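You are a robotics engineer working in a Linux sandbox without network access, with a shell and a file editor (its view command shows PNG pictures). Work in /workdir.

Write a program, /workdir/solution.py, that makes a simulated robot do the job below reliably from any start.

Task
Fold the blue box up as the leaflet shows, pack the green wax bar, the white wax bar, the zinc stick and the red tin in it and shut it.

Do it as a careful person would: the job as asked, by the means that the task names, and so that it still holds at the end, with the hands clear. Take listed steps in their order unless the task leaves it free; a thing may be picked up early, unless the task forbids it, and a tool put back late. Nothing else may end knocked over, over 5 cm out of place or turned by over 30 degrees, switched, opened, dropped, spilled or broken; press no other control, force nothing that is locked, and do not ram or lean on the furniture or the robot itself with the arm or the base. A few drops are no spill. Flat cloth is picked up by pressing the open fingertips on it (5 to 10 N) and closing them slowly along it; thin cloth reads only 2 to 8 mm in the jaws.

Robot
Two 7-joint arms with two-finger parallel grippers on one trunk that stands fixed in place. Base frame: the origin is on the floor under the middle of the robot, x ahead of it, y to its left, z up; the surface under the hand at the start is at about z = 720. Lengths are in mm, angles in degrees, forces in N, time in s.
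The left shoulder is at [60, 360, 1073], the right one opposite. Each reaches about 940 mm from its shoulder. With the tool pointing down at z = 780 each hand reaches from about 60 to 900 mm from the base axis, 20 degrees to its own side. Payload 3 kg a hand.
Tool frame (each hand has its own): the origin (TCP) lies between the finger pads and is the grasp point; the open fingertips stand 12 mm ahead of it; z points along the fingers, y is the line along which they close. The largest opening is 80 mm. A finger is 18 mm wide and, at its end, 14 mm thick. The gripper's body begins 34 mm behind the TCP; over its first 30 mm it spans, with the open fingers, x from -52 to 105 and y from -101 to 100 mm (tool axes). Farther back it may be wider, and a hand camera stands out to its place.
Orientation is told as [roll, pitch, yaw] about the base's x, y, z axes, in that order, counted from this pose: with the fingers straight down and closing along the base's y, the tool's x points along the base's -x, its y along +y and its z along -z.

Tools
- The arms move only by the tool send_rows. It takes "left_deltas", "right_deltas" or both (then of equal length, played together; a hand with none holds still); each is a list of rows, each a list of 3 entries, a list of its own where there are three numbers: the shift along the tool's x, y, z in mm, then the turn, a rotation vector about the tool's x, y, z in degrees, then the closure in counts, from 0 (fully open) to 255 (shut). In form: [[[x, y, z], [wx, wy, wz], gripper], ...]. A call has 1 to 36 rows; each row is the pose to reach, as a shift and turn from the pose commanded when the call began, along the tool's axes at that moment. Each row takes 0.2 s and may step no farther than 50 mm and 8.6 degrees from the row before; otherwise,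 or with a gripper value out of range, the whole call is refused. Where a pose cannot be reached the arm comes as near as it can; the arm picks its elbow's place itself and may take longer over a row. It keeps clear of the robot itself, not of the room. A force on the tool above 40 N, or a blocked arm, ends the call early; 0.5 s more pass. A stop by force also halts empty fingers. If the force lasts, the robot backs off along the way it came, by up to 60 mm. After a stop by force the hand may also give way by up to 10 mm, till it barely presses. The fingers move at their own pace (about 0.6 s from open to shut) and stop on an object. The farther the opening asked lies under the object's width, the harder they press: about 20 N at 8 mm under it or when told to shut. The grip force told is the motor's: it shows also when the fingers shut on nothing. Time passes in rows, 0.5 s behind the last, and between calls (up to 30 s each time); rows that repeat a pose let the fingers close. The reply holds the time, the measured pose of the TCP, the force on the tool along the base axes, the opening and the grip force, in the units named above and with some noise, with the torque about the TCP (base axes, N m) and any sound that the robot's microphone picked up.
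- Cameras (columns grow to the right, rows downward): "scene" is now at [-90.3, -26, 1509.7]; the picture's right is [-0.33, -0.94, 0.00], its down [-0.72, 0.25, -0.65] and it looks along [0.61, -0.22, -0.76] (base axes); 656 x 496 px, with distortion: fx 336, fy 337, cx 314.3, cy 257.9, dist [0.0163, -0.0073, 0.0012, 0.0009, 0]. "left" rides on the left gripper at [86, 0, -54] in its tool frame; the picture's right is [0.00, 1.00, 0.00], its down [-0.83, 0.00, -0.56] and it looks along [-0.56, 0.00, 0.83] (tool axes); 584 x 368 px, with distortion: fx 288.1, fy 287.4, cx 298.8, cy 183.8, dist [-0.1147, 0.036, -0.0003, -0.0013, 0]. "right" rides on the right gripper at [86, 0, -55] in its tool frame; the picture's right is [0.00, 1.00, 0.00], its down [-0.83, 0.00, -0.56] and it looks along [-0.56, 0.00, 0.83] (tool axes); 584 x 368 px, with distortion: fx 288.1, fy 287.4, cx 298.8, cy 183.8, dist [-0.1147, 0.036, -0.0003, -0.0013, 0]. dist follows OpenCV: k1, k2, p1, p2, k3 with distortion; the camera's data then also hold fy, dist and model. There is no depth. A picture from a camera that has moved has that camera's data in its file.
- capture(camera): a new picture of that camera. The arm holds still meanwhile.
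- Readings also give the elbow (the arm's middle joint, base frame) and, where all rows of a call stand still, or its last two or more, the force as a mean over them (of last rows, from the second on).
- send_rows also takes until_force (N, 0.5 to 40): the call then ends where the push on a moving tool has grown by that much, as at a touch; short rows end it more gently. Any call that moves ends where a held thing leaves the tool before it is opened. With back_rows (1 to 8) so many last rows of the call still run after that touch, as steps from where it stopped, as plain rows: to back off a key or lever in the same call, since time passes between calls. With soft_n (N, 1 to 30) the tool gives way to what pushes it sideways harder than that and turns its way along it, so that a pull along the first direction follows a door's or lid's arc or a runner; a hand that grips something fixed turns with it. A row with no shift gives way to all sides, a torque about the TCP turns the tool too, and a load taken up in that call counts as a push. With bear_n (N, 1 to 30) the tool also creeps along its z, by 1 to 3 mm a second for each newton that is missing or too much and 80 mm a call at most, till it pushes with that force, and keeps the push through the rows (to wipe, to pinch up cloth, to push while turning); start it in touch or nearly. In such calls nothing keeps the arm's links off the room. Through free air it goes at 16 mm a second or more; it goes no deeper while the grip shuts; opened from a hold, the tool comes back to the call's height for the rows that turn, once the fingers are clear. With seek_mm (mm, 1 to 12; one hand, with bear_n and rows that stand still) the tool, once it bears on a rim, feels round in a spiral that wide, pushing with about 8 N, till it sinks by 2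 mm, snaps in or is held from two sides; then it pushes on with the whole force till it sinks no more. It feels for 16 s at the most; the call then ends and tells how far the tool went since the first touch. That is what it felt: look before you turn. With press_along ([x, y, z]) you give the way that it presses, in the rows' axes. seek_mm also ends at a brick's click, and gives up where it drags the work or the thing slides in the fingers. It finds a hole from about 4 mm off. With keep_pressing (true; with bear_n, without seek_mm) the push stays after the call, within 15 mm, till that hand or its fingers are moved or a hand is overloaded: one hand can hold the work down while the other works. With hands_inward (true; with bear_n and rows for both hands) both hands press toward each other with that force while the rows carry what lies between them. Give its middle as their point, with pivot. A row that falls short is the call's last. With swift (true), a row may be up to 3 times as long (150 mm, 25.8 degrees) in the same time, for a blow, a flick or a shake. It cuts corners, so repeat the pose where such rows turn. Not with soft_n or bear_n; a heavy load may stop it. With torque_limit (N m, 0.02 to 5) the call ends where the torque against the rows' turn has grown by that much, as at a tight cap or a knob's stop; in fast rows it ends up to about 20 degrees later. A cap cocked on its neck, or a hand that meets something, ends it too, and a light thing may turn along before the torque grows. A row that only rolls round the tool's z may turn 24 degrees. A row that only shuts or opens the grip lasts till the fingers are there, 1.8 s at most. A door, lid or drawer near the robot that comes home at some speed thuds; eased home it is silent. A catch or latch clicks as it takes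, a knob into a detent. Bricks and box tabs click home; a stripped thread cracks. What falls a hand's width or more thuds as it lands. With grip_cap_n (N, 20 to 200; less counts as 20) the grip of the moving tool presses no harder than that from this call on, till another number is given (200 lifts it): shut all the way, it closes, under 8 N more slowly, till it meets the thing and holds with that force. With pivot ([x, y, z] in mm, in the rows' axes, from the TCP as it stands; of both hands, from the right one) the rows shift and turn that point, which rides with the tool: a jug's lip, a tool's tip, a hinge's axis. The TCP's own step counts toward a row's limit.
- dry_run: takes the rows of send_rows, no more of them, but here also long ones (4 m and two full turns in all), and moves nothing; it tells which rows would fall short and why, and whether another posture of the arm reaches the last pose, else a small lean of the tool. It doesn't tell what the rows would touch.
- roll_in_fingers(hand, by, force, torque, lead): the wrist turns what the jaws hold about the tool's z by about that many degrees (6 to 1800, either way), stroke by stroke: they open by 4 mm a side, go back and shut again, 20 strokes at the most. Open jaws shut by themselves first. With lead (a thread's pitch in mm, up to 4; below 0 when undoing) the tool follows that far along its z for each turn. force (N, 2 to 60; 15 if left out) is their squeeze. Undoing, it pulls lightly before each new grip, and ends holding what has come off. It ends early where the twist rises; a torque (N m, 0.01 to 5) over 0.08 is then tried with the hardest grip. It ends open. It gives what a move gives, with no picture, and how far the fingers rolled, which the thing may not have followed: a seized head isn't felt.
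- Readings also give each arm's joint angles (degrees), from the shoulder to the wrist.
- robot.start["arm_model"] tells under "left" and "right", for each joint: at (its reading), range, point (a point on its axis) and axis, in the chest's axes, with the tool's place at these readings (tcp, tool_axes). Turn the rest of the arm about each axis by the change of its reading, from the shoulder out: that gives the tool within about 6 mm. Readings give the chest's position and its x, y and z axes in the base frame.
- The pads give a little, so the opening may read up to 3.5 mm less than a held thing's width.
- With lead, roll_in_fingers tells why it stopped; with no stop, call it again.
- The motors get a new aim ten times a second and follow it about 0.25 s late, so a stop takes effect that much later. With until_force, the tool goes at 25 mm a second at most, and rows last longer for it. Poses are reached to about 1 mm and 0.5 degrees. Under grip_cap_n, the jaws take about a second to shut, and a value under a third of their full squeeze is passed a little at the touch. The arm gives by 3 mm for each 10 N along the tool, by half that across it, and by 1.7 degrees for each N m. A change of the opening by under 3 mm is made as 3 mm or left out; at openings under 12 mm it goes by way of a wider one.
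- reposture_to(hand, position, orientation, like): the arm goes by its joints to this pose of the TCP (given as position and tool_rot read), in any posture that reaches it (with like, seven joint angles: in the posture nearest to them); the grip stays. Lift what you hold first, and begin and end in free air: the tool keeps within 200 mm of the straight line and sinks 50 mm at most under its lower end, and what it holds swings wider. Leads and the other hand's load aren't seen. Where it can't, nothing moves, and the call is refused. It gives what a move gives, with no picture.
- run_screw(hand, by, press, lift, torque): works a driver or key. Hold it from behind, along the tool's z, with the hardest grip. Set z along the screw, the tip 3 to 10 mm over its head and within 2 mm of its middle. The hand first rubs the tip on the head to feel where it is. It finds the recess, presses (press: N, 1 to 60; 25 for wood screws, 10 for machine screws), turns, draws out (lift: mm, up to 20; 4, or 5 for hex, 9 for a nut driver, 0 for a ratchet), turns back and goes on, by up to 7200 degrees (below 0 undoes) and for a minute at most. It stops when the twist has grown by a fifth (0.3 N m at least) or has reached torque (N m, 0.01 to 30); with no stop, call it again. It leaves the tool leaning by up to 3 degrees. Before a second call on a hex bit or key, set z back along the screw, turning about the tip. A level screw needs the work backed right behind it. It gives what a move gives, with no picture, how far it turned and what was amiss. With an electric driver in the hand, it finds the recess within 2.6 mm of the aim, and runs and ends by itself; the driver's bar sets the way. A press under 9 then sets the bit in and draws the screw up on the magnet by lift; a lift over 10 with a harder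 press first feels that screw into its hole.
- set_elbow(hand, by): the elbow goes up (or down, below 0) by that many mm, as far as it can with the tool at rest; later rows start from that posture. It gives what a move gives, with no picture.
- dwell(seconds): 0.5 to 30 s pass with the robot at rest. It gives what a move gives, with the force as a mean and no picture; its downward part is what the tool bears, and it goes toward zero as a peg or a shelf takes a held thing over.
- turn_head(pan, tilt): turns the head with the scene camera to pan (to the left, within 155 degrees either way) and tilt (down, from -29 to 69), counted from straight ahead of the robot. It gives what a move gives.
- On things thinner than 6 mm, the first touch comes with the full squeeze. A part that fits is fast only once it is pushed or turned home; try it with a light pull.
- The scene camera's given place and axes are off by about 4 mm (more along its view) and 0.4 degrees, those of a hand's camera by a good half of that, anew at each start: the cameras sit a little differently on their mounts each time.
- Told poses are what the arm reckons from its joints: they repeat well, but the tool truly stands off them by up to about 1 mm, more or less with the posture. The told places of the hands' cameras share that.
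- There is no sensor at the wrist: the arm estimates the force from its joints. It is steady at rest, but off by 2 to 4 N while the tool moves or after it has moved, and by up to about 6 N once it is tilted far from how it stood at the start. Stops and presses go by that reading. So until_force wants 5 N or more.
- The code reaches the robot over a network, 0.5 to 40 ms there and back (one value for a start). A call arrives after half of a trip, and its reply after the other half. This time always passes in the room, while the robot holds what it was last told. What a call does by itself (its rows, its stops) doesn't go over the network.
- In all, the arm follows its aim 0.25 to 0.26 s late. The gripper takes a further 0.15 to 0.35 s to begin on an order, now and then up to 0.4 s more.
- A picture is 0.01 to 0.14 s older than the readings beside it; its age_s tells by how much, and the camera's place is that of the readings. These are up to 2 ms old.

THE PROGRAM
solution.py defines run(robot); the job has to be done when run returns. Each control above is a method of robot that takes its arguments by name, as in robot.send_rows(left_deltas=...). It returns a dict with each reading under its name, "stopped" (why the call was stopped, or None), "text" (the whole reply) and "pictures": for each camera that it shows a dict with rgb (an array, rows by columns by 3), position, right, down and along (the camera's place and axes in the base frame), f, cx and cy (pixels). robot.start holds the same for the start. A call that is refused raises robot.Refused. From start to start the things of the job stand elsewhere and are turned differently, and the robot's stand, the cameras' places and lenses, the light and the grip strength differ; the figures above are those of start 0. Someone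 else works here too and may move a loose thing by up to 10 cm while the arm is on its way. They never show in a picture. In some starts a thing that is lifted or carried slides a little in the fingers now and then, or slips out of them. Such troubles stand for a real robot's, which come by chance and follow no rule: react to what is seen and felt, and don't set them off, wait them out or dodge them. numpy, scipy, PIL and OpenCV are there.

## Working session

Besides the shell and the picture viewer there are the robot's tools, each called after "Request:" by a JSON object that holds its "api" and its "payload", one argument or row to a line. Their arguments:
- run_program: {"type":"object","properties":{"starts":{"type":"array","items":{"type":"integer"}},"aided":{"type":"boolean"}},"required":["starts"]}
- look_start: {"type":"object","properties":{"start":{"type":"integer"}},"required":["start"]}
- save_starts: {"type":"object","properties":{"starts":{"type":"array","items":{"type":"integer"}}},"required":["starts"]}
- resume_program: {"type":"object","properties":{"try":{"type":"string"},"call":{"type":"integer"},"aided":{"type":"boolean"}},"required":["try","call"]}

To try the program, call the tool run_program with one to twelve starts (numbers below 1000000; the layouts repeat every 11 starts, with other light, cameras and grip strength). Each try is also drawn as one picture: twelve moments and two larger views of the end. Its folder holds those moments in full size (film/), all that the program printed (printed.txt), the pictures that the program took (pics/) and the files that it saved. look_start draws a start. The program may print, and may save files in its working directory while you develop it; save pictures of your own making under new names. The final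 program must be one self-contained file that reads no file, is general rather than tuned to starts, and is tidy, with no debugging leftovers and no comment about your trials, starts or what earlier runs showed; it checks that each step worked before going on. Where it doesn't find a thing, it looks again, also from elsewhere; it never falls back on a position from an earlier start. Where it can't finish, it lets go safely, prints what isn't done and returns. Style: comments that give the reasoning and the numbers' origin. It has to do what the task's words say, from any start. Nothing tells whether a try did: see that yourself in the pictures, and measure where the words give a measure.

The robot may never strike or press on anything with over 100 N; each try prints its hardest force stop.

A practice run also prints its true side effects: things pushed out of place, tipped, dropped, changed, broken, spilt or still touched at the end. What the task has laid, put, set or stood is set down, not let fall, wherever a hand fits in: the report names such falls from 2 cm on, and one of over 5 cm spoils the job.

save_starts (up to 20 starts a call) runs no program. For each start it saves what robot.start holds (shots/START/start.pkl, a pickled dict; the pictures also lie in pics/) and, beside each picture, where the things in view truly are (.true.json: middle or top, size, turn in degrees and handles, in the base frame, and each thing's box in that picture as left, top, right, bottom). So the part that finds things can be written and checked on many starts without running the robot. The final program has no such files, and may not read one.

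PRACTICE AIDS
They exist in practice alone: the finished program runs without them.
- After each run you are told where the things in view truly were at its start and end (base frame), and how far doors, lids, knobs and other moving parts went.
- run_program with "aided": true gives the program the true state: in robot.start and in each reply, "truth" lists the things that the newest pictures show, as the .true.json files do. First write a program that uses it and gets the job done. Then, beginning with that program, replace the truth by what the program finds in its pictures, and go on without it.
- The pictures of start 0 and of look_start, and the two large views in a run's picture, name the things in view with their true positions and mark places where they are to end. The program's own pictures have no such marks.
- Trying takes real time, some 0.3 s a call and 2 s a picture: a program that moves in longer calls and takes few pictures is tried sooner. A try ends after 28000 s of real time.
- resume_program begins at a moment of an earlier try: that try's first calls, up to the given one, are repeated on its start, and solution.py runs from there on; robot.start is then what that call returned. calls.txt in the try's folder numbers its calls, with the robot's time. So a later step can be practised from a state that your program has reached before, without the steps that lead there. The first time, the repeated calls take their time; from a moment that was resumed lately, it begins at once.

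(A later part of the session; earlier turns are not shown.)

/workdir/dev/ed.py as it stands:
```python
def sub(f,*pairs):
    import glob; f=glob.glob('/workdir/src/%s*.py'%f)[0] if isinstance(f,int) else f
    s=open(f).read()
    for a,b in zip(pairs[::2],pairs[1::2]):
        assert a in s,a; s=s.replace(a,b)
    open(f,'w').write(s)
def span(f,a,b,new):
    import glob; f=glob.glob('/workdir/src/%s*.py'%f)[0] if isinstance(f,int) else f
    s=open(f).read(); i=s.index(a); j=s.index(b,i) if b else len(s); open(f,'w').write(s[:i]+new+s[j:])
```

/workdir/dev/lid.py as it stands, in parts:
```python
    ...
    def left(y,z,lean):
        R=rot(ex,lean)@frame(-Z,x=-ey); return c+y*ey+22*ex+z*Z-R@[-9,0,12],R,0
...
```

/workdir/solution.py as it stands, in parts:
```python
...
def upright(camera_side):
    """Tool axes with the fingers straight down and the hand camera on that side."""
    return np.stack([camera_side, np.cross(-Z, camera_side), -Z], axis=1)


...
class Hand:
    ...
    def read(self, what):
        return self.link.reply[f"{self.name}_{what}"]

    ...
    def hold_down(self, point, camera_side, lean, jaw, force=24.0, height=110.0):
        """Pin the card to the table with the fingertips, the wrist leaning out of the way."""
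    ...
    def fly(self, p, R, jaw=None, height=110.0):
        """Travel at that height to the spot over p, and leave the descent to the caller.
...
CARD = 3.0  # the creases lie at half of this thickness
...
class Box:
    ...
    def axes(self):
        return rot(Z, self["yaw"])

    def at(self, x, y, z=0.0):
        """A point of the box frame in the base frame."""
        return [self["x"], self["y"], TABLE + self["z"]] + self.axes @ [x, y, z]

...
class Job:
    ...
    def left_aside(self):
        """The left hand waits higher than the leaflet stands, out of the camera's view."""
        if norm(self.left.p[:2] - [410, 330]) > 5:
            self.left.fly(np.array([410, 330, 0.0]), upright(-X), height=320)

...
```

```bash
cd /workdir && cat src/6_job.py
```

```text
# ---------------------------------------------------------------- the job

EYE = 340.0  # from this height the hand camera sees the whole blank, at about 1 mm a pixel


class Job:
    def __init__(self, robot):
        self.robot, self.link = robot, Link(robot)
        self.left, self.right = self.link.left, self.link.right
        self.box, self.table, self.station, self.picture = Box(), None, None, None
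        self.bias = np.zeros(3)  # the right hand camera's offset on its mount, in the tool frame
        self.things = [Thing("green wax bar", (75, 48, 24), "green"),
                       Thing("white wax bar", (75, 48, 24), "white"),
                       Thing("zinc stick", (70, 27, 26), "yellow"),
                       Thing("red tin", (48, 48, 22), "red")]
        self.packed = []

    def until(self, aim, done, act, tries=4):
        """Act until a look shows that the aim is reached."""
        while not done():
            if not tries:
                raise GiveUp(f"could not get {aim}")
            tries -= 1
            log("==", aim, "t%.0f" % self.link.reply["time"])  # DEV
            try:
                act()
            except Mishap as mishap:
                print(f"Getting {aim}: {mishap}")
                log("MISHAP", str(mishap)[:70], "|", where(mishap))  # DEV
                self.let_go()

    def let_go(self):
        """Unload, open and lift whichever hand is down."""
        for hand in (self.right, self.left):
            for _ in range(3):
                p, R = hand.pose()
                jaw = hand.read("gripper_width")
                if p[2] > TABLE + 165:
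                    break
                with suppress(Mishap):
                    hand.move(p + 2 * Z, R, step=4)
                    hand.set_jaw(min(80, jaw + 12) if jaw > 1.5 else 0, grip_cap_n=200)
                    hand.rise(170)
        if self.left.p[1] < 300:
            self.left_aside()

    def left_aside(self):
        """The left hand waits higher than the leaflet stands, out of the camera's view."""
        if norm(self.left.p[:2] - [410, 330]) > 5:
            self.left.fly(np.array([410, 330, 0.0]), upright(-X), height=320)

    def left_away(self):
        """The left hand leaves the whole table to the right one."""
        if self.left.p[1] < 700:
            self.left_aside()
            self.left.fly(np.array([200, 720, 0.0]), upright(rot(Z, 40) @ -X), height=320)

    # ------------------------------------------------------------ looking

    def overview(self, turn=0):
        """The head camera's picture with both arms out of its way."""
        self.left_away()
        aside = rot(Z, turn - 72)
        self.right.fly([*SHOULDER["right"], 0] + aside @ [440, 0, 0],
                       upright(aside @ rot(Z, 32) @ -X), height=290)
        reply = self.robot.capture(camera="scene")
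        keep(reply, "scene", "scene", self)  # DEV
        return reply["pictures"]["scene"]

    def photograph(self, point, camera_side):
        """The right hand's picture from straight over that point, the fingers tipped aside."""
        R = leaning(camera_side, -22)
        p = [*point[:2], TABLE + EYE] + 22 * camera_side - R @ CAMERA
        ray = p[:2] - SHOULDER["right"]
        p[:2] = SHOULDER["right"] + ray * np.clip(norm(ray), 370, 700) / norm(ray)  # within reach
        self.right.fly(p, R, 80)
        reply = self.robot.capture(camera="right")
        keep(reply, "right", "hand", self)  # DEV
        self.picture = Picture(reply["pictures"]["right"], R @ self.bias)
        for k in (-1, 1):  # the pale fingers could pass for the white bar
            self.picture.paint_over(p + [[x, k * y, z] for x in (-11, 11) for y, z in (
                (38, 6), (57, 6), (74, -34), (38, -34))] @ R.T)
        return self.picture

    def easier(self, point, camera_side):
        """That side or its opposite, whichever twists the right wrist less."""
        return min(camera_side, -camera_side,
                   key=lambda side: abs(self.right.twist(point, upright(side))))

    def look(self, *bent):
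        """Measure the box from above. If it is not where it was, search for it."""
        box = self.box
        for attempt in range(4):
            known, middle = dict(box.state), box.at(0, 50)
            picture = self.photograph(middle, self.easier(middle, box.axes[:, 0]))
            found = box.fit(picture, bent)
            report(self, picture)  # DEV
            if found and norm(box.at(0, 50) - middle) < 30:
                return
            if not found:
                box.state = known
                box.search(Picture(self.overview()) if attempt == 2 else picture, 45)
        raise GiveUp("the box does not look as it should")

    def look_for(self, thing, trail=()):
        """Measure a thing from straight above: where it was, along its trail, or anywhere."""
        table = (self.table.edge > 0) & (self.table.room > 10)
        for place in (thing.place, *trail, None):
            if place is None:
                if not any(thing.spot(Picture(self.overview(turn)), table) for turn in (0, -35)):
                    break
                place = thing.place
            for _ in range(2):
                side = rot(Z, bearing(place[:2] - SHOULDER["right"])) @ -Y
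                picture = self.photograph(place, side)
                if not thing.spot(picture, table & (norm(GRID - place) < 150)):
                    break
                thing.measure(picture)
                report_thing(thing)  # DEV
                if norm(thing.place - place) < 35:
                    return
                place = thing.place
        raise GiveUp(f"the {thing.name} is nowhere to be seen")

    def survey(self):
        """Find everything with the head camera, and learn how the hand camera sits."""
        box = self.box
        for turn in (0, -35, 25):
            data = self.overview(turn)
            scene = Picture(data)
            hidden = hidden_by_arms(scene, self.link)
            box.search(scene, 180)
            box.refine(scene, ["x", "y", "yaw"], (2, 2, 1, 1))
            table = Table(scene, hidden, box)
            for thing in self.things:
                thing.spot(scene, (table.edge > 0) & (table.room > 0))
            missing = [thing.name for thing in self.things if thing.place is None]
            missing += ["blue box"] * int(box.agreement(scene) < 0.55)
            if not missing:
                break
        else:
            raise GiveUp("not found: " + ", ".join(missing))
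        from_head = box.at(0, 50)
        self.until("the hand camera checked", self.calibrate, self.look)
        error = box.at(0, 50) - from_head
        self.table = Table(Picture(data, error), hidden, box) if norm(error) < 20 else table
        self.table.set_apart(self.things)
        self.station = self.table.choose_station()
        log("station", self.station, "bias", self.bias, "head error", error)  # DEV

    def calibrate(self):
        """Seen with the hand turned half round, the blank shifts by twice the camera's offset.

        Its known size tells the camera's height.
        """
        box, seen = self.box, []
        middle = box.at(0, 50)
        side = -self.easier(middle, box.axes[:, 0])
        twist = self.right.twist(middle, upright(side))
        side = rot(Z, np.clip(twist, -140, 140) - twist) @ side
        for camera_side in (side, -side):
            picture = self.photograph(middle, camera_side)
            box.refine(picture, ["x", "y", "z", "yaw"], (6, 5, 4, 3, 2, 1, 1, 1))
            seen.append(box.at(0, 50))
            box.state["z"] = 0.0
            if box.agreement(picture) < 0.7:
                return False
        true = np.array([*np.mean(seen, axis=0)[:2], TABLE])
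        if norm(true - seen[1]) > 11:
            return False
        self.bias = self.right.R.T @ (true - seen[1])
        box.state["x"] += true[0] - seen[1][0]
        box.state["y"] += true[1] - seen[1][1]
        return True

    # ------------------------------------------------------------ moving things

    def carry(self, thing, goal, camera_side=None, by_ends=False):
        """Take a thing that was just measured, and set its foot down at the goal.

        It travels just high enough to pass the box's walls.
        """
        hand, width = self.right, thing.size[0 if by_ends else 1]
        x, y, _ = self.box.axes.T @ (thing.place - self.box.at(0, 0))
        boxed = abs(x) < HALF_X and abs(y) < HALF_Y and self.box["front wall"] > 45
        start = thing.place + CARD * Z * (abs(x) < 130 and -155 < y < 266)
        ray = start[:2] - SHOULDER["right"]
        jaw = min(80, width + (8 if boxed else 22))
        rims = np.vstack([other.place + other.rim(other.yaw)
                          for other in self.things if other is not thing])
        # Taken by its ends, the stick is set so close to the back wall that the hand has to
        # lean away from the lid.
        lean = -15 if by_ends else 0
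        last = -45 if camera_side is None else hand.twist(goal, upright(camera_side))

        def cost(R):
            fingers = [start + k * (jaw / 2 + 8) * R[:, 1] for k in (-1, 1)]
            clear = min(norm(rims - finger).min() for finger in fingers)
            twist = hand.twist(start, R)
            across_reach = abs(R[:2, 1] @ ray) / norm(ray) * short_of(760, norm(ray))
            return (abs(twist - last) + 50 * short_of(clear, 16) + 50 * short_of(145, abs(twist))
                    + 20 * across_reach)

        yaws = range(0, 360, 15) if thing.round else thing.yaw + 90 * by_ends + np.array([0, 180])
        R = min((upright(rot(Z, yaw) @ X) for yaw in yaws), key=cost)
        first = hand.twist(start, R)
        if camera_side is None:
            last = np.clip(first, -100, 100)
            # Beyond its upright reach the hand leans toward its shoulder.
            lean = 25 * ramp(norm(ray), 750, 810) * -np.sign(R[:2, 0] @ ray)
        R = leaning(R[:, 0], lean)
        grip = 16 * Z - 7 * R[:, 2]  # the fingertips stay 11 mm over the thing's foot
        hand.fly(start + grip, R, jaw, height=170)
        hand.move(start + grip + 30 * Z)
        if hand.lower_to(start + grip) > 4:
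            raise Mishap(f"the fingers met something beside the {thing.name}")
        hand.move(None, None, width - 10, hold=6, grip_cap_n=20)
        held = hand.read("gripper_width")
        log("grip", held, hand.read("gripper_force"))  # DEV
        if abs(held + 1.5 - width) > 4:
            raise Mishap(f"the jaws did not get the {thing.name}")

        way = self.table.choose_way(thing.place, np.array([*goal[:2], TABLE]))
        x, y, _ = ((way - self.box.at(0, 0)) @ self.box.axes).T
        past_lid = self.box["back wall"] > 10 and ((abs(x) < 210) & (y > 60)).any()
        height = 165 if past_lid else 49 if self.box["left side"] + self.box["right side"] > 20 else 36
        swing = last + bearing(goal[:2] - SHOULDER["right"]) - first - bearing(ray)
        turns = [rot(Z, k * swing) for k in np.linspace(0, 1, len(way))]
        poses = [(p + turn @ grip + height * Z, turn @ R) for p, turn in zip(way, turns)]
        try:
            hand.move(*poses[0], step=12, holding=True)
            hand.path(poses[1:], step=25, turn=6, hold=1, holding=True)
            if hand.read("gripper_width") < held - 4:
                raise Mishap(f"the {thing.name} slipped out of the fingers")
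            # A touch well above the goal means that something lies under it.
            short = hand.lower_to(goal + turns[-1] @ grip)
            log("set", thing.name, "short %.1f" % short, hand.read("gripper_width"))  # DEV
            if short > 12:
                hand.path(poses[::-1], step=25, turn=6, holding=True)
                raise Mishap(f"there is no room for the {thing.name} where it should go")
        except Mishap:
            if hand.read("gripper_width") > held - 4:
                hand.lower_to(np.array([*hand.p[:2], TABLE + grip[2]]))
            raise
        finally:
            thing.place = np.array([*hand.pose()[0][:2], TABLE])
            thing.trail = way[::-4]
        thing.yaw += swing
        hand.move(None, None, held + 6, hold=3)
        hand.move(hand.p + 30 * Z, step=10)
        hand.rise(170)

    def clear_way(self, route):
        """Set the things that are still to be packed aside, where they are not in the way."""
        loose = [thing for thing in self.things if thing not in self.packed]
        for thing in loose:
            def parking():
                return self.table.choose_parking(thing, [t for t in loose if t is not thing], route)

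            def parked():
                self.left_away()
                self.look_for(thing, thing.trail)
                return parking() is None

            if parking() is not None:
                self.until(f"the {thing.name} out of the way", parked,
                           lambda: self.carry(thing, parking()))

    def box_pose(self):
        return np.array([self.box["x"], self.box["y"], self.box["yaw"]])

    def tow(self):
        """Slide the box toward its station: the fingertips grip the card better than the table does."""
        hand, box = self.right, self.box
        route = self.table.choose_route(self.box_pose(), self.station)
        self.clear_way(route)
        frames = [(np.array([x, y, TABLE]), rot(Z, yaw - box["yaw"])) for x, y, yaw in route]
        side = min((k * box.axes[:, 1] for k in (1, -1)), key=lambda side: max(
            abs(hand.twist(origin, upright(turn @ side))) for origin, turn in frames))
        # In the packed box they press on the two wax bars.
        hand.hold_down(box.at(0, -11, CARD + 24 * bool(self.packed)), side, 0, 80, 13, height=170)
        grip, R = hand.p - box.at(0, 0), hand.R
        way = [(origin + turn @ grip, turn @ R) for origin, turn in frames]
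        try:
            hand.path(way, step=12, turn=4, hold=1)
        finally:
            reached = np.argmin([norm(p - hand.pose()[0]) for p, _ in way])
            box.state.update(zip(("x", "y", "yaw"), route[reached]))
        note(hand, "towed")  # DEV
        hand.rise(130)

    def settle(self):
        """Make sure, from the newest look, that the box is at its station and nothing is near it."""
        def stationed():
            off = self.box_pose() - self.station
            return norm(off[:2]) < 18 and abs(wrap(off[2])) < 7

        def tow_and_look():
            try:
                self.tow()
            except Mishap:
                self.let_go()
            self.look()

        def strayed(thing):
            known = thing.place, thing.yaw
            if thing.spot(self.picture, near, 0.27) and norm(thing.place - known[0]) > 25:
                return True
            thing.place, thing.yaw = known
            return False

        x, y, _ = np.moveaxis((GRID - self.box.at(0, 0)) @ self.box.axes, -1, 0)
        near = (abs(x) < 200) & (abs(y - 60) < 280) & (self.table.room > 25) & (self.table.edge > 0)
        if [thing for thing in self.things if thing not in self.packed and strayed(thing)]:
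            self.clear_way(self.table.choose_route(self.box_pose(), self.station))
        self.until("the box to where both arms reach it", stationed, tow_and_look, tries=6)

    # ------------------------------------------------------------ the leaflet's steps

    def fold(self, aim, names, along, final, enough, hold):
        """Bend those panels to the final angle, until they rest at no less than enough.

        The right hand works that far along their creases; the left one pins the blank at hold.
        """
        box, ey = self.box, self.box.axes[:, 1]

        def camera_side(name):
            if PANELS[name].out[0]:
                return box.axes[:, 1]  # away from the left hand
            return self.easier(box.at(*PANELS[name].hinge), box.axes[:, 0])

        def done():
            self.left_aside()
            self.look(*names, *EARS * names[0].endswith("side"))
            return min(box[name] for name in names) >= enough

        def act():
            self.settle()
            for name in [name for name in names if box[name] < 42]:
                for _ in range(2):
                    held = start_fold(self.right, box, name, along, camera_side(name))
                    self.look(*names)
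                    if held:
                        break
            self.left_aside()
            self.right.fly(box.at(0, 200), upright(ey), height=130)
            self.left.hold_down(box.at(0, hold, CARD), -box.axes[:, 1], 12 if hold < -50 else 5, 80)
            for name in names:
                if box[name] < enough:
                    push_over(self.right, box, name, along, camera_side(name), final)
            self.right.move(self.right.p + 60 * ey)

        self.until(aim, done, act)

    def raise_sides(self):
        self.clear_way(self.table.choose_route(self.box_pose(), self.station))
        self.fold("the sides upright", ["left side", "right side"], 35 * Y, 152, 85, -95)

    def fold_ears(self, end):
        box, names = self.box, [f"{side} {end} ear" for side in SIDES]

        def done():
            self.left_aside()
            self.look(*names)
            return min(box[name] for name in names) >= 78

        def act():
            self.settle()
            self.left_aside()
            if end == "front":
                self.right.hold_down(box.at(0, 135, CARD), box.axes[:, 1], 15, 80, 22)
            else:
                self.hold_front_wall()
            for side, name in zip(SIDES, names):
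                if box[name] < 78:
                    fold_ear(self.left if end == "front" else self.right, box, side, end)

        self.until(f"the {end} ears folded in", done, act)

    def hold_front_wall(self):
        """The left hand pins the tray by its doubled front wall, leaning far out."""
        box = self.box
        self.right.fly(box.at(0, 170), upright(box.axes[:, 0]), height=200)
        self.left.hold_down(box.at(0, -66, 42.5), -box.axes[:, 1], 38, 80)
        note(self.left, "wall top")  # DEV

    def lock_front_wall(self):
        box, pressed = self.box, False

        def standing():
            return box["front wall"] > 80 and box["inner wall"] > 80

        def done():
            self.left_aside()
            self.look("front wall")
            return standing() and pressed

        def act():
            nonlocal pressed
            pressed = False
            self.settle()
            self.left_aside()
            if standing():  # a push on the wall's top clicks the tabs home
                self.hold_front_wall()
                pressed = True
            elif box["inner wall"] < 15:
                # The wall top is too narrow to stay flat, so the bend centres on its middle.
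                self.right.fly(box.at(0, 200), upright(box.axes[:, 1]), height=130)
                start_fold(self.left, box, "inner wall", 0 * X, box.axes[:, 0], 5)
            else:
                roll_front_wall(self.left, self.right, box)

        self.until("the front wall rolled over and locked", done, act, tries=8)

    def fold_lid(self):
        """Wings and flap are creased against the table, before the back wall lifts them off it."""
        box = self.box
        self.fold("the wings folded", ["left lid wing", "right lid wing"], 60 * Y, 158, 89, 0)
        self.fold("the flap folded", ["lid flap"], 0 * X, 104, 52, 0)

        def done():
            self.left_aside()
            self.look("back wall")
            return box["back wall"] > 27

        def act():
            self.settle()
            self.left_aside()
            self.hold_front_wall()
            raise_back_wall(self.right, box)

        self.until("the back wall raised", done, act)

    def pack(self):
        """The bars lie along the sides, the stick along the back, the tin between the bars."""
        box = self.box
        green, white, stick, tin = self.things
        self.left_away()

        def put(thing, x, y, camera_side, by_ends=False):
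            def done():
                self.look()
                self.look_for(thing, thing.trail)
                askew = wrap(2 * (thing.yaw - box["yaw"] - 90 * (not by_ends))) / 2
                return norm(thing.place - box.at(x, y)) < 6 and (thing.round or abs(askew) < 7)

            def act():
                self.carry(thing, box.at(x, y, CARD), box.axes @ camera_side, by_ends)

            self.until(f"the {thing.name} packed", done, act, tries=5)
            self.packed.append(thing)

        def parted():
            self.look()
            for bar in (green, white):
                self.look_for(bar)
            return (white.place - green.place) @ box.axes[:, 0] > 103

        def part_bars():
            hand, gap = self.right, (green.place + white.place) / 2 + 27 * Z
            hand.fly(gap, upright(box.axes[:, 1]), 0, height=170)
            hand.move(gap + 25 * Z)
            if hand.lower_to(gap) > 4:
                raise Mishap("the fingers did not get between the wax bars")
            hand.path([(None, None, jaw) for jaw in (8, 14, 20, 26, 33)], hold=2)
            hand.set_jaw(20)
            hand.rise(170)

        # The fingers need room beside the bars, so these are pushed apart afterwards.
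        put(green, -42, -11, Y)
        put(white, 42, -11, Y)
        self.until("the wax bars pushed apart", parted, part_bars)
        lane = ((green.place + white.place) / 2 - box.at(0, 0)) @ box.axes[:, 0]
        put(stick, 0, 46, Y, by_ends=True)
        put(tin, lane, -11, X)

    def shut(self):
        box = self.box

        def done():
            self.left_aside()
            self.look("back wall")
            return box["back wall"] + box["lid"] > 173

        def act():
            self.settle()
            self.left_aside()
            shut_lid(self.right, self.left, box)

        self.until("the lid shut", done, act)

    def steps(self):
        return [("find the box and the things", self.survey),
                ("raise the sides", self.raise_sides),
                ("fold the front ears in", lambda: self.fold_ears("front")),
                ("roll the front wall over", self.lock_front_wall),
                ("fold the back ears in", lambda: self.fold_ears("back")),
                ("fold the wings, the flap and the back wall", self.fold_lid),
                ("pack the four things", self.pack),
                ("shut the lid", self.shut)]


def run(robot):
    robot = spy(robot)  # DEV
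    job = Job(robot)
    steps = job.steps()
    steps = resume(job, steps)  # DEV
    try:
        while steps:
            checkpoint(job, steps)  # DEV
            steps[0][1]()
            steps.pop(0)
        print("The box is folded, packed and shut.")
    except (GiveUp, Mishap, robot.Refused) as trouble:
        print(f"Stopped: {trouble}. Not done: " + "; ".join(name for name, _ in steps) + ".")
        log(traceback.format_exc())  # DEV
    try:
        job.let_go()
    except (Mishap, robot.Refused) as trouble:
        print(f"The hands could not be moved clear: {trouble}")
```

```bash
cd /workdir && cat src/1_head.py src/2_arm.py
```

```text
"""Fold the blue mailer box, pack four things in it and shut it.

The leaflet's way: sides up, front ears in, front wall up and rolled over until
its tabs sit in the floor's slots, back ears in, back wall up, wings and flap
folded, lid shut with wings and flap inside.

A crease keeps only about 0.6 of the angle it was bent to, so a panel that has
to stand by itself is bent to some 150 degrees. The flap is left springy on
purpose: wedged against the front wall, it is what holds the lid shut.

Units are mm, degrees, N and s. Box frame: origin on the table under the middle
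of the floor, y toward the lid, z up.
"""
import re
from contextlib import suppress

import cv2
import numpy as np
from scipy.ndimage import distance_transform_edt, label, map_coordinates
from scipy.optimize import minimize
from scipy.spatial import KDTree
from scipy.spatial.transform import Rotation

TABLE = 720.0
X, Y, Z = np.eye(3)
SHOULDER = {"left": np.array([60.0, 360.0]), "right": np.array([60.0, -360.0])}
TIP, FINGER = 12.0, 14.0  # a fingertip's lead over the TCP, and its thickness
DOWN = np.diag([-1.0, 1.0, -1.0])  # the tool's axes at roll = pitch = yaw = 0
CAMERA = np.array([86.0, 0.0, -55.0])  # the hand camera, in the tool frame
GIVE = np.array([0.3, 0.3, 0.42])  # how far an arm and the card under it yield, mm per N
SET_TIME = 7.0  # a held crease takes its set with a time constant of about 3 s


class Mishap(Exception):
    """A step went wrong in a way that a new look and another go may mend."""


class GiveUp(Exception):
    """The job cannot be finished."""


def sin(angle):
    return np.sin(np.radians(angle))


def cos(angle):
    return np.cos(np.radians(angle))


def bearing(v):
    return np.degrees(np.arctan2(v[1], v[0]))


def wrap(angle):
    return (angle + 180) % 360 - 180


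def norm(v):
    return np.linalg.norm(v, axis=-1)


def rot(axis, angle):
    return cv2.Rodrigues(np.radians(angle) * np.asarray(axis, float))[0]


def upright(camera_side):
    """Tool axes with the fingers straight down and the hand camera on that side."""
    return np.stack([camera_side, np.cross(-Z, camera_side), -Z], axis=1)


def leaning(camera_side, angle):
    """As upright, with the wrist leaning toward the camera's side by that angle."""
    return upright(camera_side) @ rot(Y, -angle)


# ---------------------------------------------------------------- the arms

class Link:
    """The robot, its newest readings and its two hands."""

    def __init__(self, robot):
        self.robot, self.reply = robot, robot.start
        self.left, self.right = Hand(self, "left"), Hand(self, "right")


class Hand:
    """One arm, driven by poses in the base frame: (p, R, jaw) is its command."""

    def __init__(self, link, name):
        self.link, self.robot, self.name = link, link.robot, name
        self.side = 1 if name == "right" else -1
        self.p, self.R = self.pose()
        self.jaw = self.read("gripper_width")
        self.zero = np.zeros(3)

    def read(self, what):
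        return self.link.reply[f"{self.name}_{what}"]

    def pose(self):
        turn = Rotation.from_euler("xyz", self.read("tool_rot"), degrees=True)
        return np.array(self.read("position"), float), turn.as_matrix() @ DOWN

    def point(self, in_tool):
        """Where a point of the tool is measured to be."""
        p, R = self.pose()
        return p + R @ in_tool

    def tare(self):
        self.zero = np.array(self.read("contact_force"), float)

    def force(self):
        return self.read("contact_force") - self.zero

    def path(self, way, step=40.0, turn=8.0, hold=0, holding=False, **options):
        """Go through poses (p, R, jaw); R and jaw may be None or left out.

        Card that gives way between the jaws also reads as a held thing leaving
        the tool, so that stop counts as a mishap only when holding is set.
        """
        poses = [(self.p, self.R, self.jaw)]
        for goal in way:
            p0, R0, _ = last = poses[-1]
            p, R, jaw = (old if new is None else new
                         for new, old in zip((*goal, None, None), last))
            swing = Rotation.from_matrix(R0.T @ R).as_rotvec(degrees=True)
            count = int(max(1, np.ceil(norm(p - p0) / step), np.ceil(norm(swing) / turn)))
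            poses += [(p0 + (p - p0) * k, R0 @ rot(swing, k), jaw)
                      for k in np.arange(1, count + 1) / count]
        poses = poses[1:] + poses[-1:] * hold
        while poses:
            batch = poses[:36]
            rows = [[(self.R.T @ (p - self.p)).tolist(),
                     Rotation.from_matrix(self.R.T @ R).as_rotvec(degrees=True).tolist(),
                     int(round(np.clip(255 * (1 - jaw / 80), 0, 255)))] for p, R, jaw in batch]
            reply = self.robot.send_rows(**{self.name + "_deltas": rows}, **options)
            self.link.reply = reply
            self.p, self.R, self.jaw = batch[-1]
            played = len(batch)
            if reply["stopped"] or "out of reach" in reply["text"]:
                self.p, self.R = self.pose()
                why = reply["stopped"] or f"a pose is out of the {self.name} arm's reach"
                row = re.search(r"row (\d+).*held thing", why)
                if holding or not row:
                    self.jaw = self.jaw if holding else self.read("gripper_width")
                    raise Mishap(why)
                played = max(1, int(row.group(1)) - 1)
            poses = poses[played:]

    def move(self, p, R=None, jaw=None, **options):
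        self.path([(p, R, jaw)], **options)

    def set_jaw(self, jaw, **options):
        """Open or shut on the spot; the first row lasts until the fingers are there."""
        self.move(None, None, jaw, hold=2, **options)
        return self.read("gripper_width")

    def dwell(self, seconds):
        self.link.reply = self.robot.dwell(seconds=seconds)

    def press(self, force):
        """Settle on a push straight down, with no sideways load left."""
        for trial in range(4):
            lack = force * Z - self.force()
            if trial and abs(lack[2]) < 2.5 and norm(lack[:2]) < 3.5:
                break
            self.move(self.p - GIVE * lack, step=4, hold=2)

    def hold_down(self, point, camera_side, lean, jaw, force=24.0, height=110.0):
        """Pin the card to the table with the fingertips, the wrist leaning out of the way."""
        R, corner = leaning(camera_side, lean), np.array([9, 0, TIP])
        p = point - R @ corner
        self.fly(p + 70 * Z, R, jaw, height)
        self.move(p + 8 * Z, hold=2)
        self.tare()
        self.move(p - 2 * Z, step=3, hold=2)
        self.press(force)
        if abs(self.point(corner)[2] - point[2]) > 6:
            raise Mishap(f"the {self.name} hand found no hold on the box")

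    def lower_to(self, p):
        """Go down to p, or until the load touches; tell how far short of p that was."""
        try:
            self.move(p, step=5, hold=1, holding=True, until_force=7)
        except Mishap as mishap:
            if "force on the tool changed" not in str(mishap):
                raise
        return self.pose()[0][2] - p[2]

    def rise(self, height):
        """Take off any push gently, then go straight up to that height over the table."""
        p = self.pose()[0]
        if p[2] - self.p[2] > 2:
            self.move(p + 4 * Z, step=4)
        if self.p[2] < TABLE + height - 1:
            self.move(np.array([*self.p[:2], TABLE + height]))

    def twist(self, p, R):
        """How far that pose turns the last joint from the middle of its +-164 degrees.

        The hand is mounted 45 degrees off that middle.
        """
        Q = R @ DOWN
        yaw = bearing([Q[0, 0] + Q[1, 1], Q[1, 0] - Q[0, 1]])
        return wrap(yaw - bearing(p[:2] - SHOULDER[self.name]) - 45 * self.side)

    def fly(self, p, R, jaw=None, height=110.0):
        """Travel at that height to the spot over p, and leave the descent to the caller.

        The posture asked for swings the elbow outward, so the two wrists can
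        work close together.
        """
        self.rise(min(height, 130))
        if jaw is not None and abs(jaw - self.read("gripper_width")) > 1.5:
            self.move(None, None, jaw, grip_cap_n=200)
        top = np.array([*p[:2], max(p[2], TABLE + height)])
        swing = self.side * bearing(p[:2] - SHOULDER[self.name])
        like = [swing - 35, 25, 35, 120, -21, 35, -45 - self.side * self.twist(p, R)]
        angles = Rotation.from_matrix(R @ DOWN).as_euler("xyz", degrees=True)
        try:
            self.link.reply = self.robot.reposture_to(
                hand=self.name, position=top.tolist(), orientation=angles.tolist(), like=like)
        except self.robot.Refused as refusal:
            raise Mishap(f"the {self.name} arm cannot get there: {refusal}") from None
        self.p, self.R = top, R
        if self.link.reply["stopped"]:
            self.p, self.R = self.pose()
            raise Mishap(self.link.reply["stopped"])
```

```bash
cd /workdir && cat src/3_vision.py src/4_plan.py
```

```text
# ---------------------------------------------------------------- pictures

class Picture:
    """A camera picture with its colours scaled so that the grey table reads 1, 1, 1."""

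    def __init__(self, data, bias=0.0):
        self.data = data
        self.eye = np.array(data["position"], float) + bias
        self.axes = np.array([data["right"], data["down"], data["along"]], float)
        rgb = np.asarray(data["rgb"], np.float32) + 4
        grey = (rgb.min(2) > 0.72 * rgb.max(2)) & (rgb.mean(2) > 85) & (rgb.mean(2) < 225)
        self.rgb = rgb / (np.median(rgb[grey], axis=0) if grey.any() else 150)
        red, green, blue = self.shares()
        # The card's blue share tops its red share by 0.3; teal cloth has as much green as blue.
        self.blue = ramp(blue - red, 0.05, 0.21) * ramp(blue - green, 0.02, 0.05)

    def shares(self):
        return np.moveaxis(self.rgb / self.rgb.sum(2, keepdims=True), 2, 0)

    def project(self, points):
        d = (points - self.eye) @ self.axes.T
        x, y = np.moveaxis(np.clip(d[..., :2] / np.maximum(d[..., 2:], 1), -2, 2), -1, 0)
        k1, k2, p1, p2, k3 = self.data["dist"]
        r2 = x * x + y * y
        k = 1 + r2 * (k1 + r2 * (k2 + r2 * k3))
        u = x * k + 2 * p1 * x * y + p2 * (r2 + 2 * x * x)
        v = y * k + p1 * (r2 + 2 * y * y) + 2 * p2 * x * y
        return np.stack([self.data["f"] * u + self.data["cx"],
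                         self.data["fy"] * v + self.data["cy"]], axis=-1)

    def paint_over(self, points):
        """Give what those points enclose the table's grey."""
        cv2.fillConvexPoly(self.rgb, cv2.convexHull(np.int32(self.project(points))), (0.9,) * 3)

    def sample(self, image, points):
        """The image's values where those points show, and 0 outside the picture."""
        u, v = np.moveaxis(self.project(points), -1, 0)
        return map_coordinates(image.astype(np.float32, copy=False), [v, u], order=1)


def ramp(value, low, high):
    return np.clip((value - low) / (high - low), 0, 1)


# Maps of the table top cover all that lies in front of the robot.
CELL, CORNER = 3.0, np.array([150.0, -1150.0])
GRID = np.stack(np.meshgrid(np.arange(CORNER[0], 1650, CELL), np.arange(CORNER[1], 750, CELL),
                            [TABLE], indexing="ij"), axis=-1)[:, :, 0]


def stamp(polygons, shape, corner):
    """A map that is 1 inside those convex polygons."""
    image = np.zeros(shape, np.float32)
    for polygon in polygons:
        cells = (polygon[:, :2] - corner)[:, ::-1] / CELL
        cv2.fillConvexPoly(image, np.round(16 * cells).astype(np.int32), 1, shift=4)
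    return image


def best_match(evidence, template_at, yaws, region=1):
    """The score, x, y and yaw at which a turned template suits a map best."""
    found = []
    for yaw in yaws:
        score = cv2.filter2D(evidence, -1, template_at(yaw), borderType=cv2.BORDER_CONSTANT)
        score *= region
        cell = np.unravel_index(score.argmax(), score.shape)
        found.append((score[cell], *GRID[cell][:2], float(yaw)))
    return max(found)


# ---------------------------------------------------------------- the box

CARD = 3.0  # the creases lie at half of this thickness
HALF_X, HALF_Y, WALL, LID = 91.5, 69.0, 39.0, 128.0


class Panel:
    """A panel of the flat blank: its outline runs along its crease and out from it."""

    def __init__(self, parent, hinge, out, outline, along=X):
        self.parent, self.hinge, self.out = parent, np.array([*hinge, CARD / 2]), out
        self.width = max(w for _, w in outline)
        self.outline = np.array([self.hinge + s * along + w * out for s, w in outline])


def even(*half):
    return [*half, *((-s, w) for s, w in reversed(half))]


# The blank as measured in pictures of it lying flat.
SIDES = {"left": -1, "right": 1}
PANELS = {
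    "floor": Panel(None, (0, -HALF_Y), Y, even((HALF_X, 0), (HALF_X, 2 * HALF_Y))),
    "front wall": Panel("floor", (0, -HALF_Y), -Y, even((92.5, 0), (92.5, WALL))),
    "wall top": Panel("front wall", (0, -108), -Y, even((89, 0), (89, 7))),
    "inner wall": Panel("wall top", (0, -115), -Y, even((89, 0), (86.5, 37))),
    "back wall": Panel("floor", (0, HALF_Y), Y, even((92.5, 0), (92.5, WALL))),
    "lid": Panel("back wall", (0, 108), Y, even((87, 0), (87, LID))),
    "lid flap": Panel("lid", (0, 236), Y, even((82, 0), (70, 30))),
}
for _side, _x in SIDES.items():
    PANELS[f"{_side} side"] = Panel("floor", (_x * HALF_X, 0), _x * X,
                                    even((66.5, 0), (66.5, WALL)), Y)
    PANELS[f"{_side} tab"] = Panel("inner wall", (_x * 50, -152), -Y, even((18, 0), (18, 3)))
    PANELS[f"{_side} lid wing"] = Panel("lid", (_x * 87, 108), _x * X, [
        (5, 0), (9, 10), (18, 19), (41, 31), (110, 31), (121, 0)], Y)
    for _end, _y, _w in (("front", -1, 50), ("back", 1, 46)):
        PANELS[f"{_side} {_end} ear"] = Panel(f"{_side} side", (_x * HALF_X, _y * 66.5), _y * Y, [
            (3.5, 0), (3.5, _w), (25, _w), (37.5, _w - 15), (37.5, 0)], _x * X)

# Creases that bend together, with the shapes they pass through from flat to finished.
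SHAPES = {
    "front wall": (("front wall", "wall top", "inner wall"),
                   [(0, 0, 0), (0, 1, 8), (0, 3, 19), (12, 8, 28), (28, 18, 38), (42, 35, 45),
                    (54, 52, 55), (68, 62, 62), (89, 85, 96)]),
    "back wall": (("back wall", "lid"),
                  [*((k, 0) for k in range(0, 54, 3)), *((54, k) for k in range(0, 57, 3)),
                   *((k, k + 3) for k in range(54, 90, 2))]),
}
EARS = [name for name in PANELS if name.endswith("ear")]


class Box:
    """What is known of the box: x, y, z, yaw and the angle of each crease."""

    def __init__(self):
        self.state = dict.fromkeys(["x", "y", "z", "yaw", *PANELS], 0.0)

    def __getitem__(self, name):
        return self.state[name]

    @property
    def axes(self):
        return rot(Z, self["yaw"])

    def at(self, x, y, z=0.0):
        """A point of the box frame in the base frame."""
        return [self["x"], self["y"], TABLE + self["z"]] + self.axes @ [x, y, z]

    def sheets(self):
        """Each panel's outline and normal in the base frame."""
        frames = {None: (self.axes, self.at(0, 0))}
        for name, panel in PANELS.items():
            R, origin = frames[panel.parent]
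            bend = rot([panel.out[1], -panel.out[0], 0], self[name])
            R, origin = frames[name] = R @ bend, origin + R @ (panel.hinge - bend @ panel.hinge)
            yield origin + panel.outline @ R.T, R[:, 2]

    def render(self, picture):
        """Where the picture should be blue: on the card's faces, but not on its cut edges."""
        fine, (rows, columns), layers = 3, picture.blue.shape, []
        for name, (outline, normal) in zip(PANELS, self.sheets()):
            half = normal * CARD / 2 * np.sign(normal @ (picture.eye - outline[0]))
            pixels = picture.project(np.vstack([outline + half, outline - half]))
            pixels = np.round(16 * ((pixels + 0.5) * fine - 0.5)).astype(np.int32)
            level = round((outline[:, 2].mean() - TABLE - self["z"]) / 18)
            rim = 255 if name in ("front wall", "wall top", "back wall", "lid") else 0  # creases
            layers += [(level, rim, cv2.convexHull(pixels)), (level, 255, pixels[:len(outline)])]
        image = np.zeros((rows * fine, columns * fine), np.uint8)
        for _, shade, pixels in sorted(layers, key=lambda layer: layer[:2]):
            cv2.fillConvexPoly(image, pixels, shade, shift=4)
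        return cv2.resize(image, (columns, rows), interpolation=cv2.INTER_AREA) / np.float32(255)

    def render_with(self, picture, name, value):
        kept, self.state[name] = self[name], value
        image = self.render(picture)
        self.state[name] = kept
        return image

    def search(self, picture, spread):
        """Find the box anywhere in the picture, turned by up to that much from its last yaw."""
        plan = [outline - self.at(0, 0) for outline, _ in self.sheets()]

        def template(turn):
            return stamp([p @ rot(Z, turn).T for p in plan], (191, 191), -95 * CELL)

        evidence = picture.sample(1.6 * picture.blue - 0.6, GRID + CARD * Z)
        _, x, y, turn = best_match(evidence, template, np.arange(-spread, spread + 1, 5))
        self.state.update(x=x, y=y, yaw=self["yaw"] + turn)

    def scan(self, pictures, name):
        """Try a crease in every shape it can rest in; tell which pixels that can change."""
        least = -44.0 if name in EARS else -6.0  # bending a side far in splays its ears
        names, shapes = SHAPES.get(name, ([name], np.arange(least, 112, 2)[:, None]))
        misfits, images = [], []
        for shape in shapes:
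            self.state.update(zip(names, shape))
            drawn = [self.render(picture) for picture in pictures]
            misfits.append(sum(np.square(d - p.blue).sum() for d, p in zip(drawn, pictures)))
            images.append(drawn[0])
        self.state.update(zip(names, shapes[np.argmin(misfits)]))
        return cv2.dilate(np.ptp(images, axis=0), np.ones((15, 15))) > 0.5

    def refine(self, picture, names, blurs, trusted=True):
        """Gauss-Newton on the blurred edges; those that a hand hides show no edge to pull at."""
        for blur in blurs:
            def soft(image):
                return cv2.GaussianBlur(image, (0, 0), blur)

            seen, drawn = soft(picture.blue), soft(self.render(picture))
            near = (seen > 0.04) & (seen < 0.96) & trusted
            miss = (seen - drawn)[near]
            weight = np.clip(1 - (miss / 0.8) ** 2, 0, 1)
            slope = np.array([
                soft(self.render_with(picture, name, self[name] + 0.7)
                     - self.render_with(picture, name, self[name] - 0.7))[near] / 1.4
                for name in names]) * weight
            damping = 0.02 * np.eye(len(names))
            for name, change in zip(names, np.linalg.solve(slope @ slope.T + damping,
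                                                           slope @ (miss * weight))):
                self.state[name] += np.clip(change, -3 * blur, 3 * blur)

    def fit(self, picture, bent):
        """Fit pose and angles, and tell whether that came off; bent creases may be anywhere."""
        unsure = np.any([self.scan([picture], name) for name in bent], axis=0)
        self.refine(picture, ["x", "y", "yaw"], (8, 8, 6, 4, 3, 2, 2), ~unsure)
        for name in bent:
            self.scan([picture], name)
        # Panels that stand inside the outline show too little to be followed all the time.
        loose = [name for name in PANELS if name in bent or abs(self[name]) > 10
                 and not name.endswith(("ear", "top", "inner wall"))]
        self.refine(picture, ["x", "y", "yaw", *loose], (2, 1.5, 1, 1))
        return self.agreement(picture) > 0.7

    def agreement(self, picture):
        """The share of the expected edges that show within 2 pixels."""
        def edges(image, size):
            return cv2.morphologyEx(np.uint8(image > 0.5), cv2.MORPH_GRADIENT, np.ones((size, size)))

        drawn = edges(self.render(picture), 2)
        return (drawn & edges(picture.blue, 5)).sum() / max(drawn.sum(), 200)


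# ---------------------------------------------------------------- the four things

class Thing:
    """A thing to pack: its size, its colour, and where it was seen last."""

    def __init__(self, name, size, colour):
        self.name, self.size, self.colour = name, np.array(size, float), colour
        self.round = size[0] == size[1]
        self.radius = size[0] / 2 if self.round else norm(self.size[:2]) / 2
        self.place, self.yaw = None, 0.0
        self.trail = ()  # where it was carried last, in case it fell on the way

    def rim(self, yaw, grow=0.0):
        """Points around the top, counted from its middle and pushed out by that much."""
        angles = np.arange(0, 360, 4)
        rays = np.stack([cos(angles), sin(angles), 0 * angles], axis=1)
        if not self.round:
            rays /= abs(rays).max(axis=1, keepdims=True)
        return rays * (self.size / 2 + grow) @ rot(Z, yaw).T

    def own_colour(self, picture):
        red, green, blue = picture.shares()
        if self.colour == "green":
            return ramp(green - np.maximum(red, blue), 0.015, 0.05)
        if self.colour == "yellow":  # the wooden floor is redder
            return ramp(green - blue, 0.07, 0.15) * ramp(abs(red - green - 0.07), 0.1, 0.06)
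        if self.colour == "red":  # the wooden floor is yellower
            return ramp(red - green, 0.1, 0.22) * ramp(green - blue, 0.1, 0.07)
        # White is what is lighter than the table within 100 mm of it.
        light = picture.rgb.min(2)
        window = 2 * min(int(100 * picture.data["f"] / (picture.eye[2] - TABLE)), 100) + 1
        grey = np.float32((light > 0.8 * picture.rgb.max(2)) & (light < 1.4))
        wide = (2 * window,) * 2  # where colour hides the table, the grey farther out stands in
        ground = np.where(grey, light, cv2.blur(light * grey, wide) / cv2.blur(grey + 1e-3, wide))
        ground = cv2.medianBlur(np.uint8(np.clip(100 * ground, 85, 255)), window)
        return ramp(100 * light / ground, 1.08, 1.25) * ramp(green - blue, 0.05, 0.03)

    def spot(self, picture, region, least=0.17):
        """Look for it in that region of the table; tell whether it is there."""
        def template(yaw):
            # Twice the weight on the surround keeps a corner of something larger from scoring.
            top, gap, outer = (stamp([self.rim(yaw, grow)], (51, 51), -25 * CELL)
                               for grow in (0, 9, 18))
            return top / top.sum() - 2 * (outer - gap) / (outer - gap).sum()

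        evidence = picture.sample(self.own_colour(picture), GRID + 0.6 * self.size[2] * Z)
        score, x, y, yaw = best_match(evidence, template, [0] if self.round else range(0, 180, 15),
                                      region)
        self.score = score  # DEV
        # Print covers up to two thirds of a top.
        if score > least:
            self.place, self.yaw = np.array([x, y, TABLE]), yaw
        return score > least

    def measure(self, picture):
        """Fit the outline of the top's coloured part in a picture from close above.

        A carton has a wavy navy band along one edge, which hardly shows against the
        box. It is a little greener, and that helps to tell which edge it lies along.
        """
        red, green, blue = picture.shares()
        top = ramp(red - blue, 0.03, 0.2) if self.round else self.own_colour(picture)
        navy = picture.blue * ramp(green - 0.6 * red - 0.4 * blue, 0, 0.025)
        band = np.linspace([-0.45, -0.4, 0], [0.45, -0.4, 0], 60) * self.size

        def mean(image, points, pose):
            middle = np.array([*pose[:2], TABLE + self.size[2]])
            return picture.sample(image, middle + points @ rot(Z, pose[2]).T).mean(axis=-1)

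        def fitted(pose):
            for spread in (8, 3):
                grows = spread * np.array([-1, -0.6, -0.2, 0.2, 0.6, 1])
                rims = np.array([self.rim(0, grow) for grow in grows])
                if not self.round:
                    wave = self.size[1] * (0.04 * cos(500 * rims[..., 0] / self.size[0]) - 0.27)
                    rims[..., 1] = np.maximum(rims[..., 1], wave - grows[:, None])
                found = minimize(lambda pose: np.sign(grows) @ mean(top, rims, pose), pose,
                                 method="Nelder-Mead", options={
                                     "initial_simplex": pose + spread / 2 * np.eye(4, 3),
                                     "xatol": 0.1, "fatol": 1})
                pose = found.x
            return found.fun - 0.5 * mean(navy, band, pose), *pose

        fits = sorted(fitted(np.array([*self.place[:2], self.yaw + turn])) for turn in (0, 180))
        self.margin = fits[1][0] - fits[0][0]  # DEV
        _, x, y, self.yaw = fits[0]
        self.place = np.array([x, y, TABLE])


# ---------------------------------------------------------------- room on the table

def hidden_by_arms(picture, link):
    """The cells that the arms may hide, each link taken as 120 mm in radius."""
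    rays = GRID - picture.eye
    rays /= norm(rays)[..., None]
    hidden = np.zeros(GRID.shape[:2], bool)
    for hand in (link.left, link.right):
        shoulder, elbow, tool = [*SHOULDER[hand.name], 1073], hand.read("elbow"), hand.pose()[0]
        for point in (*np.linspace(shoulder, elbow, 5), *np.linspace(elbow, tool + 300 * Z, 6),
                      *np.linspace(tool + 300 * Z, tool, 5)):
            sight = point - picture.eye
            hidden |= rays @ sight > np.sqrt(max(0, sight @ sight - 120 ** 2))
    return hidden


def depth_in(region):
    """A map of how far each cell lies inside that region; negative outside."""
    return CELL * (distance_transform_edt(region) - distance_transform_edt(~region))


def cores(region, radius):
    """The parts of a region that a disc of that radius fits in."""
    return depth_in(depth_in(region) > radius) > -radius


def lookup(chart, points):
    cells = (np.asarray(points)[..., :2] - CORNER) / CELL
    return map_coordinates(chart, np.moveaxis(cells, -1, 0), order=1, mode="nearest")


def placed(points, poses):
    """Box-frame points (x, y) as they lie for each box pose (x, y, yaw)."""
    x, y, yaw = np.moveaxis(np.asarray(poses, float)[..., None], -2, 0)
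    u, v = np.transpose(points)
    return np.stack([x + u * cos(yaw) - v * sin(yaw), y + u * sin(yaw) + v * cos(yaw)], axis=-1)


def lattice(*ranges):
    axes = np.meshgrid(*(np.arange(low, high + 1.0, step) for low, high, step in ranges))
    return np.stack(axes, axis=-1).reshape(-1, len(ranges))


def short_of(value, wanted):
    return np.maximum(0, wanted - value)


BLANK = np.vstack([lattice((-130, 130, 20), (-116, 220, 24)),
                   lattice((-85, 85, 17), (-155, 266, 21))])


class Table:
    """Maps of the distance to the table's edge and to all that must stay untouched."""

    def __init__(self, picture, hidden, box):
        rgb = cv2.GaussianBlur(picture.rgb, (0, 0), 1)
        light = np.log(rgb.mean(2))
        grey = (picture.sample(rgb.min(2) / rgb.max(2), GRID) > 0.86) & ~hidden
        step = picture.sample(cv2.morphologyEx(light, cv2.MORPH_GRADIENT, np.ones((3, 3))), GRID)
        light = picture.sample(light, GRID)
        # Bare table is grey and evenly lit, and it comes in large patches.
        patches = label(cores(grey & (abs(light) < 0.5) & (step < 0.045), 9))[0]
        sizes = np.bincount(patches.ravel(), minlength=2)[1:]
        bare = np.isin(patches, 1 + np.flatnonzero(sizes > 0.12 * sizes.max()))
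        if bare.sum() * CELL ** 2 < 400 ** 2:
            raise Mishap("the table does not show")
        # It goes on into the shadows at the foot of things.
        gap, nearest = distance_transform_edt(~bare, return_indices=True)
        bare |= grey & (gap * CELL < 30) & (light < light[tuple(nearest)] + 0.03)
        floor = (picture.sample(rgb[..., 0] / rgb[..., 2], GRID) > 1.4) & ~hidden
        self.edge = self.rectangle(GRID[bare][::7], GRID[floor][::7])
        on_blank = depth_in(stamp([p for p, _ in box.sheets()], bare.shape, CORNER) > 0) > -12
        self.clutter = (self.edge > 15) & ~bare & ~hidden & ~on_blank
        # For now only what is far larger than the things; the 25 gives it back its corners.
        self.room = depth_in(~cores(self.clutter, 70)) - 25
        self.clutter &= (patches == 0) | (self.room < 0)

    @staticmethod
    def rectangle(inner, outer):
        """The depth in the rectangle about the inner points that takes in fewest outer ones."""
        def depth(points, yaw):
            axes = rot(Z, yaw)[:, :2]
            low, high = np.percentile(inner @ axes, [0.1, 99.9], axis=0)
            return np.minimum(points @ axes - low, high - points @ axes).min(-1)

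        yaw = min(np.arange(-45, 45, 0.5), key=lambda yaw: (depth(outer, yaw) > -15).sum())
        return depth(GRID, yaw)

    def set_apart(self, things):
        """Once the things are found, all other clutter counts as an obstacle."""
        for thing in things:
            self.clutter &= (norm(GRID - thing.place) > thing.radius + 30) | (self.room < -35)
        self.room = depth_in(~cores(self.clutter, 18))

    def choose_station(self):
        """The box pose (x, y, yaw) at which both arms can work on it.

        The lid points to the robot's right. The left hand must reach the far front
        corner upright (some 780 mm from its shoulder), and the right hand cannot work
        nearer than 280 mm to its own. Beside the far side wall, the hand needs 185 mm.
        """
        poses = lattice((400, 660, 5), (-280, -130, 10), (176, 194, 3))
        hands = np.vstack([lattice((-150, 0, 30), (-230, -40, 19)),
                           lattice((-185, 0, 37), (-40, 300, 20))])
        far = norm(placed([(-110, -105), (-66, -49)], poses) - SHOULDER["left"]).max(1)
        near = norm(placed([(100, 175), (135, 95), (130, 35)], poses) - SHOULDER["right"]).min(1)
        room = lookup(self.room, placed(hands, poses)).min(1)
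        edge = lookup(self.edge, placed([(92, -110), (92, 236)], poses)).min(1)
        cost = (short_of(755, far) ** 2 + short_of(near, 310) ** 2 + short_of(room, 20) ** 2
                + short_of(edge, 25) ** 2 + 0.3 * norm(poses - [540, -205, 191]))
        return poses[cost.argmin()]

    def choose_route(self, start, station):
        """Box poses from start to station, by way of the halfway pose that keeps clearest."""
        end = np.array([*station[:2], start[2] + wrap(station[2] - start[2])])
        halfway = (start + end) / 2 + lattice((-80, 80, 20), (-160, 80, 20), (-40, 40, 20))
        routes = np.concatenate([np.linspace(start, halfway, 10),
                                 np.linspace(halfway, end, 10)[1:]]).swapaxes(0, 1)
        room = lookup(self.room, placed(BLANK, routes)).min(2)
        edge = lookup(self.edge, placed([(0, -20), (0, 150)], routes)).min(2)
        cost = (short_of(room, 35) ** 2 + short_of(edge, 70) ** 2).sum(1)
        return routes[(cost + (np.diff(routes, axis=1) ** 2).sum((1, 2)) / 100).argmin()]

    def choose_parking(self, thing, others, route):
        """A place for that thing, out of the way of the box, the hands and the others.

        It should lie before the box's front, so that it can be carried in low, not
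        over the lid. The fingers need a lane there to roll the front wall up.
        None means that it lies well where it is.
        """
        spots = np.vstack([thing.place, GRID[::3, ::3][self.edge[::3, ::3] > 20]])
        x, y, _ = ((spots - [*route[-1][:2], TABLE]) @ rot(Z, route[-1][2])).T
        used = np.vstack([placed(BLANK, route).reshape(-1, 2),
                          placed(lattice((-160, 160, 20), (-125, 295, 20)), route[-1]),
                          placed(lattice((-15, 15, 15), (-270, -150, 20)), route[-1])])
        lacks = [short_of(KDTree(used).query(spots[:, :2])[0], thing.radius + 25),
                 short_of(lookup(self.edge, spots), thing.radius + 15),
                 short_of(lookup(self.room, spots), 90),
                 short_of(735, norm(spots[:, :2] - SHOULDER["right"])),
                 *(short_of(norm(spots - other.place), other.radius + 65) for other in others)]
        cost = np.square(lacks).sum(0) + 900 * (y > -60)
        if np.sqrt(cost[0]) < np.sqrt(cost.min()) + 12:
            return None
        return spots[(cost + 0.1 * np.hypot(x, y)).argmin()]

    def choose_way(self, start, end):
        """Points to carry a thing along: over the table and wide of the obstacles."""
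        halfway = (start + end) / 2 + lattice((-150, 150, 25), (-50, 50, 50), (0, 0, 1))
        ways = np.concatenate([np.linspace(start, halfway, 7),
                               np.linspace(halfway, end, 7)[1:]]).swapaxes(0, 1)
        cost = (short_of(lookup(self.room, ways), 75) ** 2
                + short_of(lookup(self.edge, ways), 35) ** 2).sum(1)
        return ways[(cost + 20 * norm(np.diff(ways, axis=1)).sum(1)).argmin()]
```

```bash
cd /workdir && python3 - <<'EOF'
exec(open('dev/ed.py').read())
sub(6, "        box, ey = self.box, self.box.axes[:, 1]\n\n        def camera_side", "        box = self.box\n\n        def camera_side",
 """            self.left_aside()
            self.right.fly(box.at(0, 200), upright(ey), height=130)
            self.left.hold_down(box.at(0, hold, CARD), -box.axes[:, 1], 12""", """            self.left_aside()
            ey = box.axes[:, 1]
            self.right.fly(box.at(0, 200), upright(ey), height=130)
            self.left.hold_down(box.at(0, hold, CARD), -ey, 12""")
EOF
cat dev/build.py; cat dev/v.sh; python3 dev/build.py && python3 -c "import ast;ast.parse(open('solution.py').read())"
```

```text
"""build.py final | build.py [stop=N] [from=RUN:CALL] [extra=file]"""
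import sys,glob,base64,py_compile,os
os.chdir('/workdir'); o=dict(a.split('=') for a in sys.argv[1:] if '=' in a)
s=''.join(open(f).read() for f in sorted(glob.glob('src/[0-9]*.py')))
if 'final' in sys.argv: s=''.join(l for l in s.splitlines(True) if not l.rstrip().endswith('# DEV'))
else:
    st=None
    if 'from' in o:
        r,c=o['from'].split(':'); d=glob.glob('runs/%s*'%r)[0]; st=[base64.b64encode(open(d+'/'+f,'rb').read()) for f in('c%03d.pkl'%int(c),'table.z')]; print(d)
    s+=open('dev/dbg.py').read()+'STOP=%s\nSTATE=%r\n'%(o.get('stop',0),st)+(open(o['extra']).read() if 'extra' in o else '')
open('solution.py','w').write(s); py_compile.compile('solution.py',doraise=True); print(len(s.splitlines()),'lines')
#!/bin/bash
# v.sh RUN [grep -v pattern] [width]
d=$(ls -d /workdir/runs/${1:-}*/ | tail -1); cut -c1-${3:-150} $d/log.txt | sed '/^Traceback/,/^$/{/Error\|GiveUp\|Mishap:/!d}' | tr -s ' ' | grep -v "${2:-^$}"
1598 lines
```

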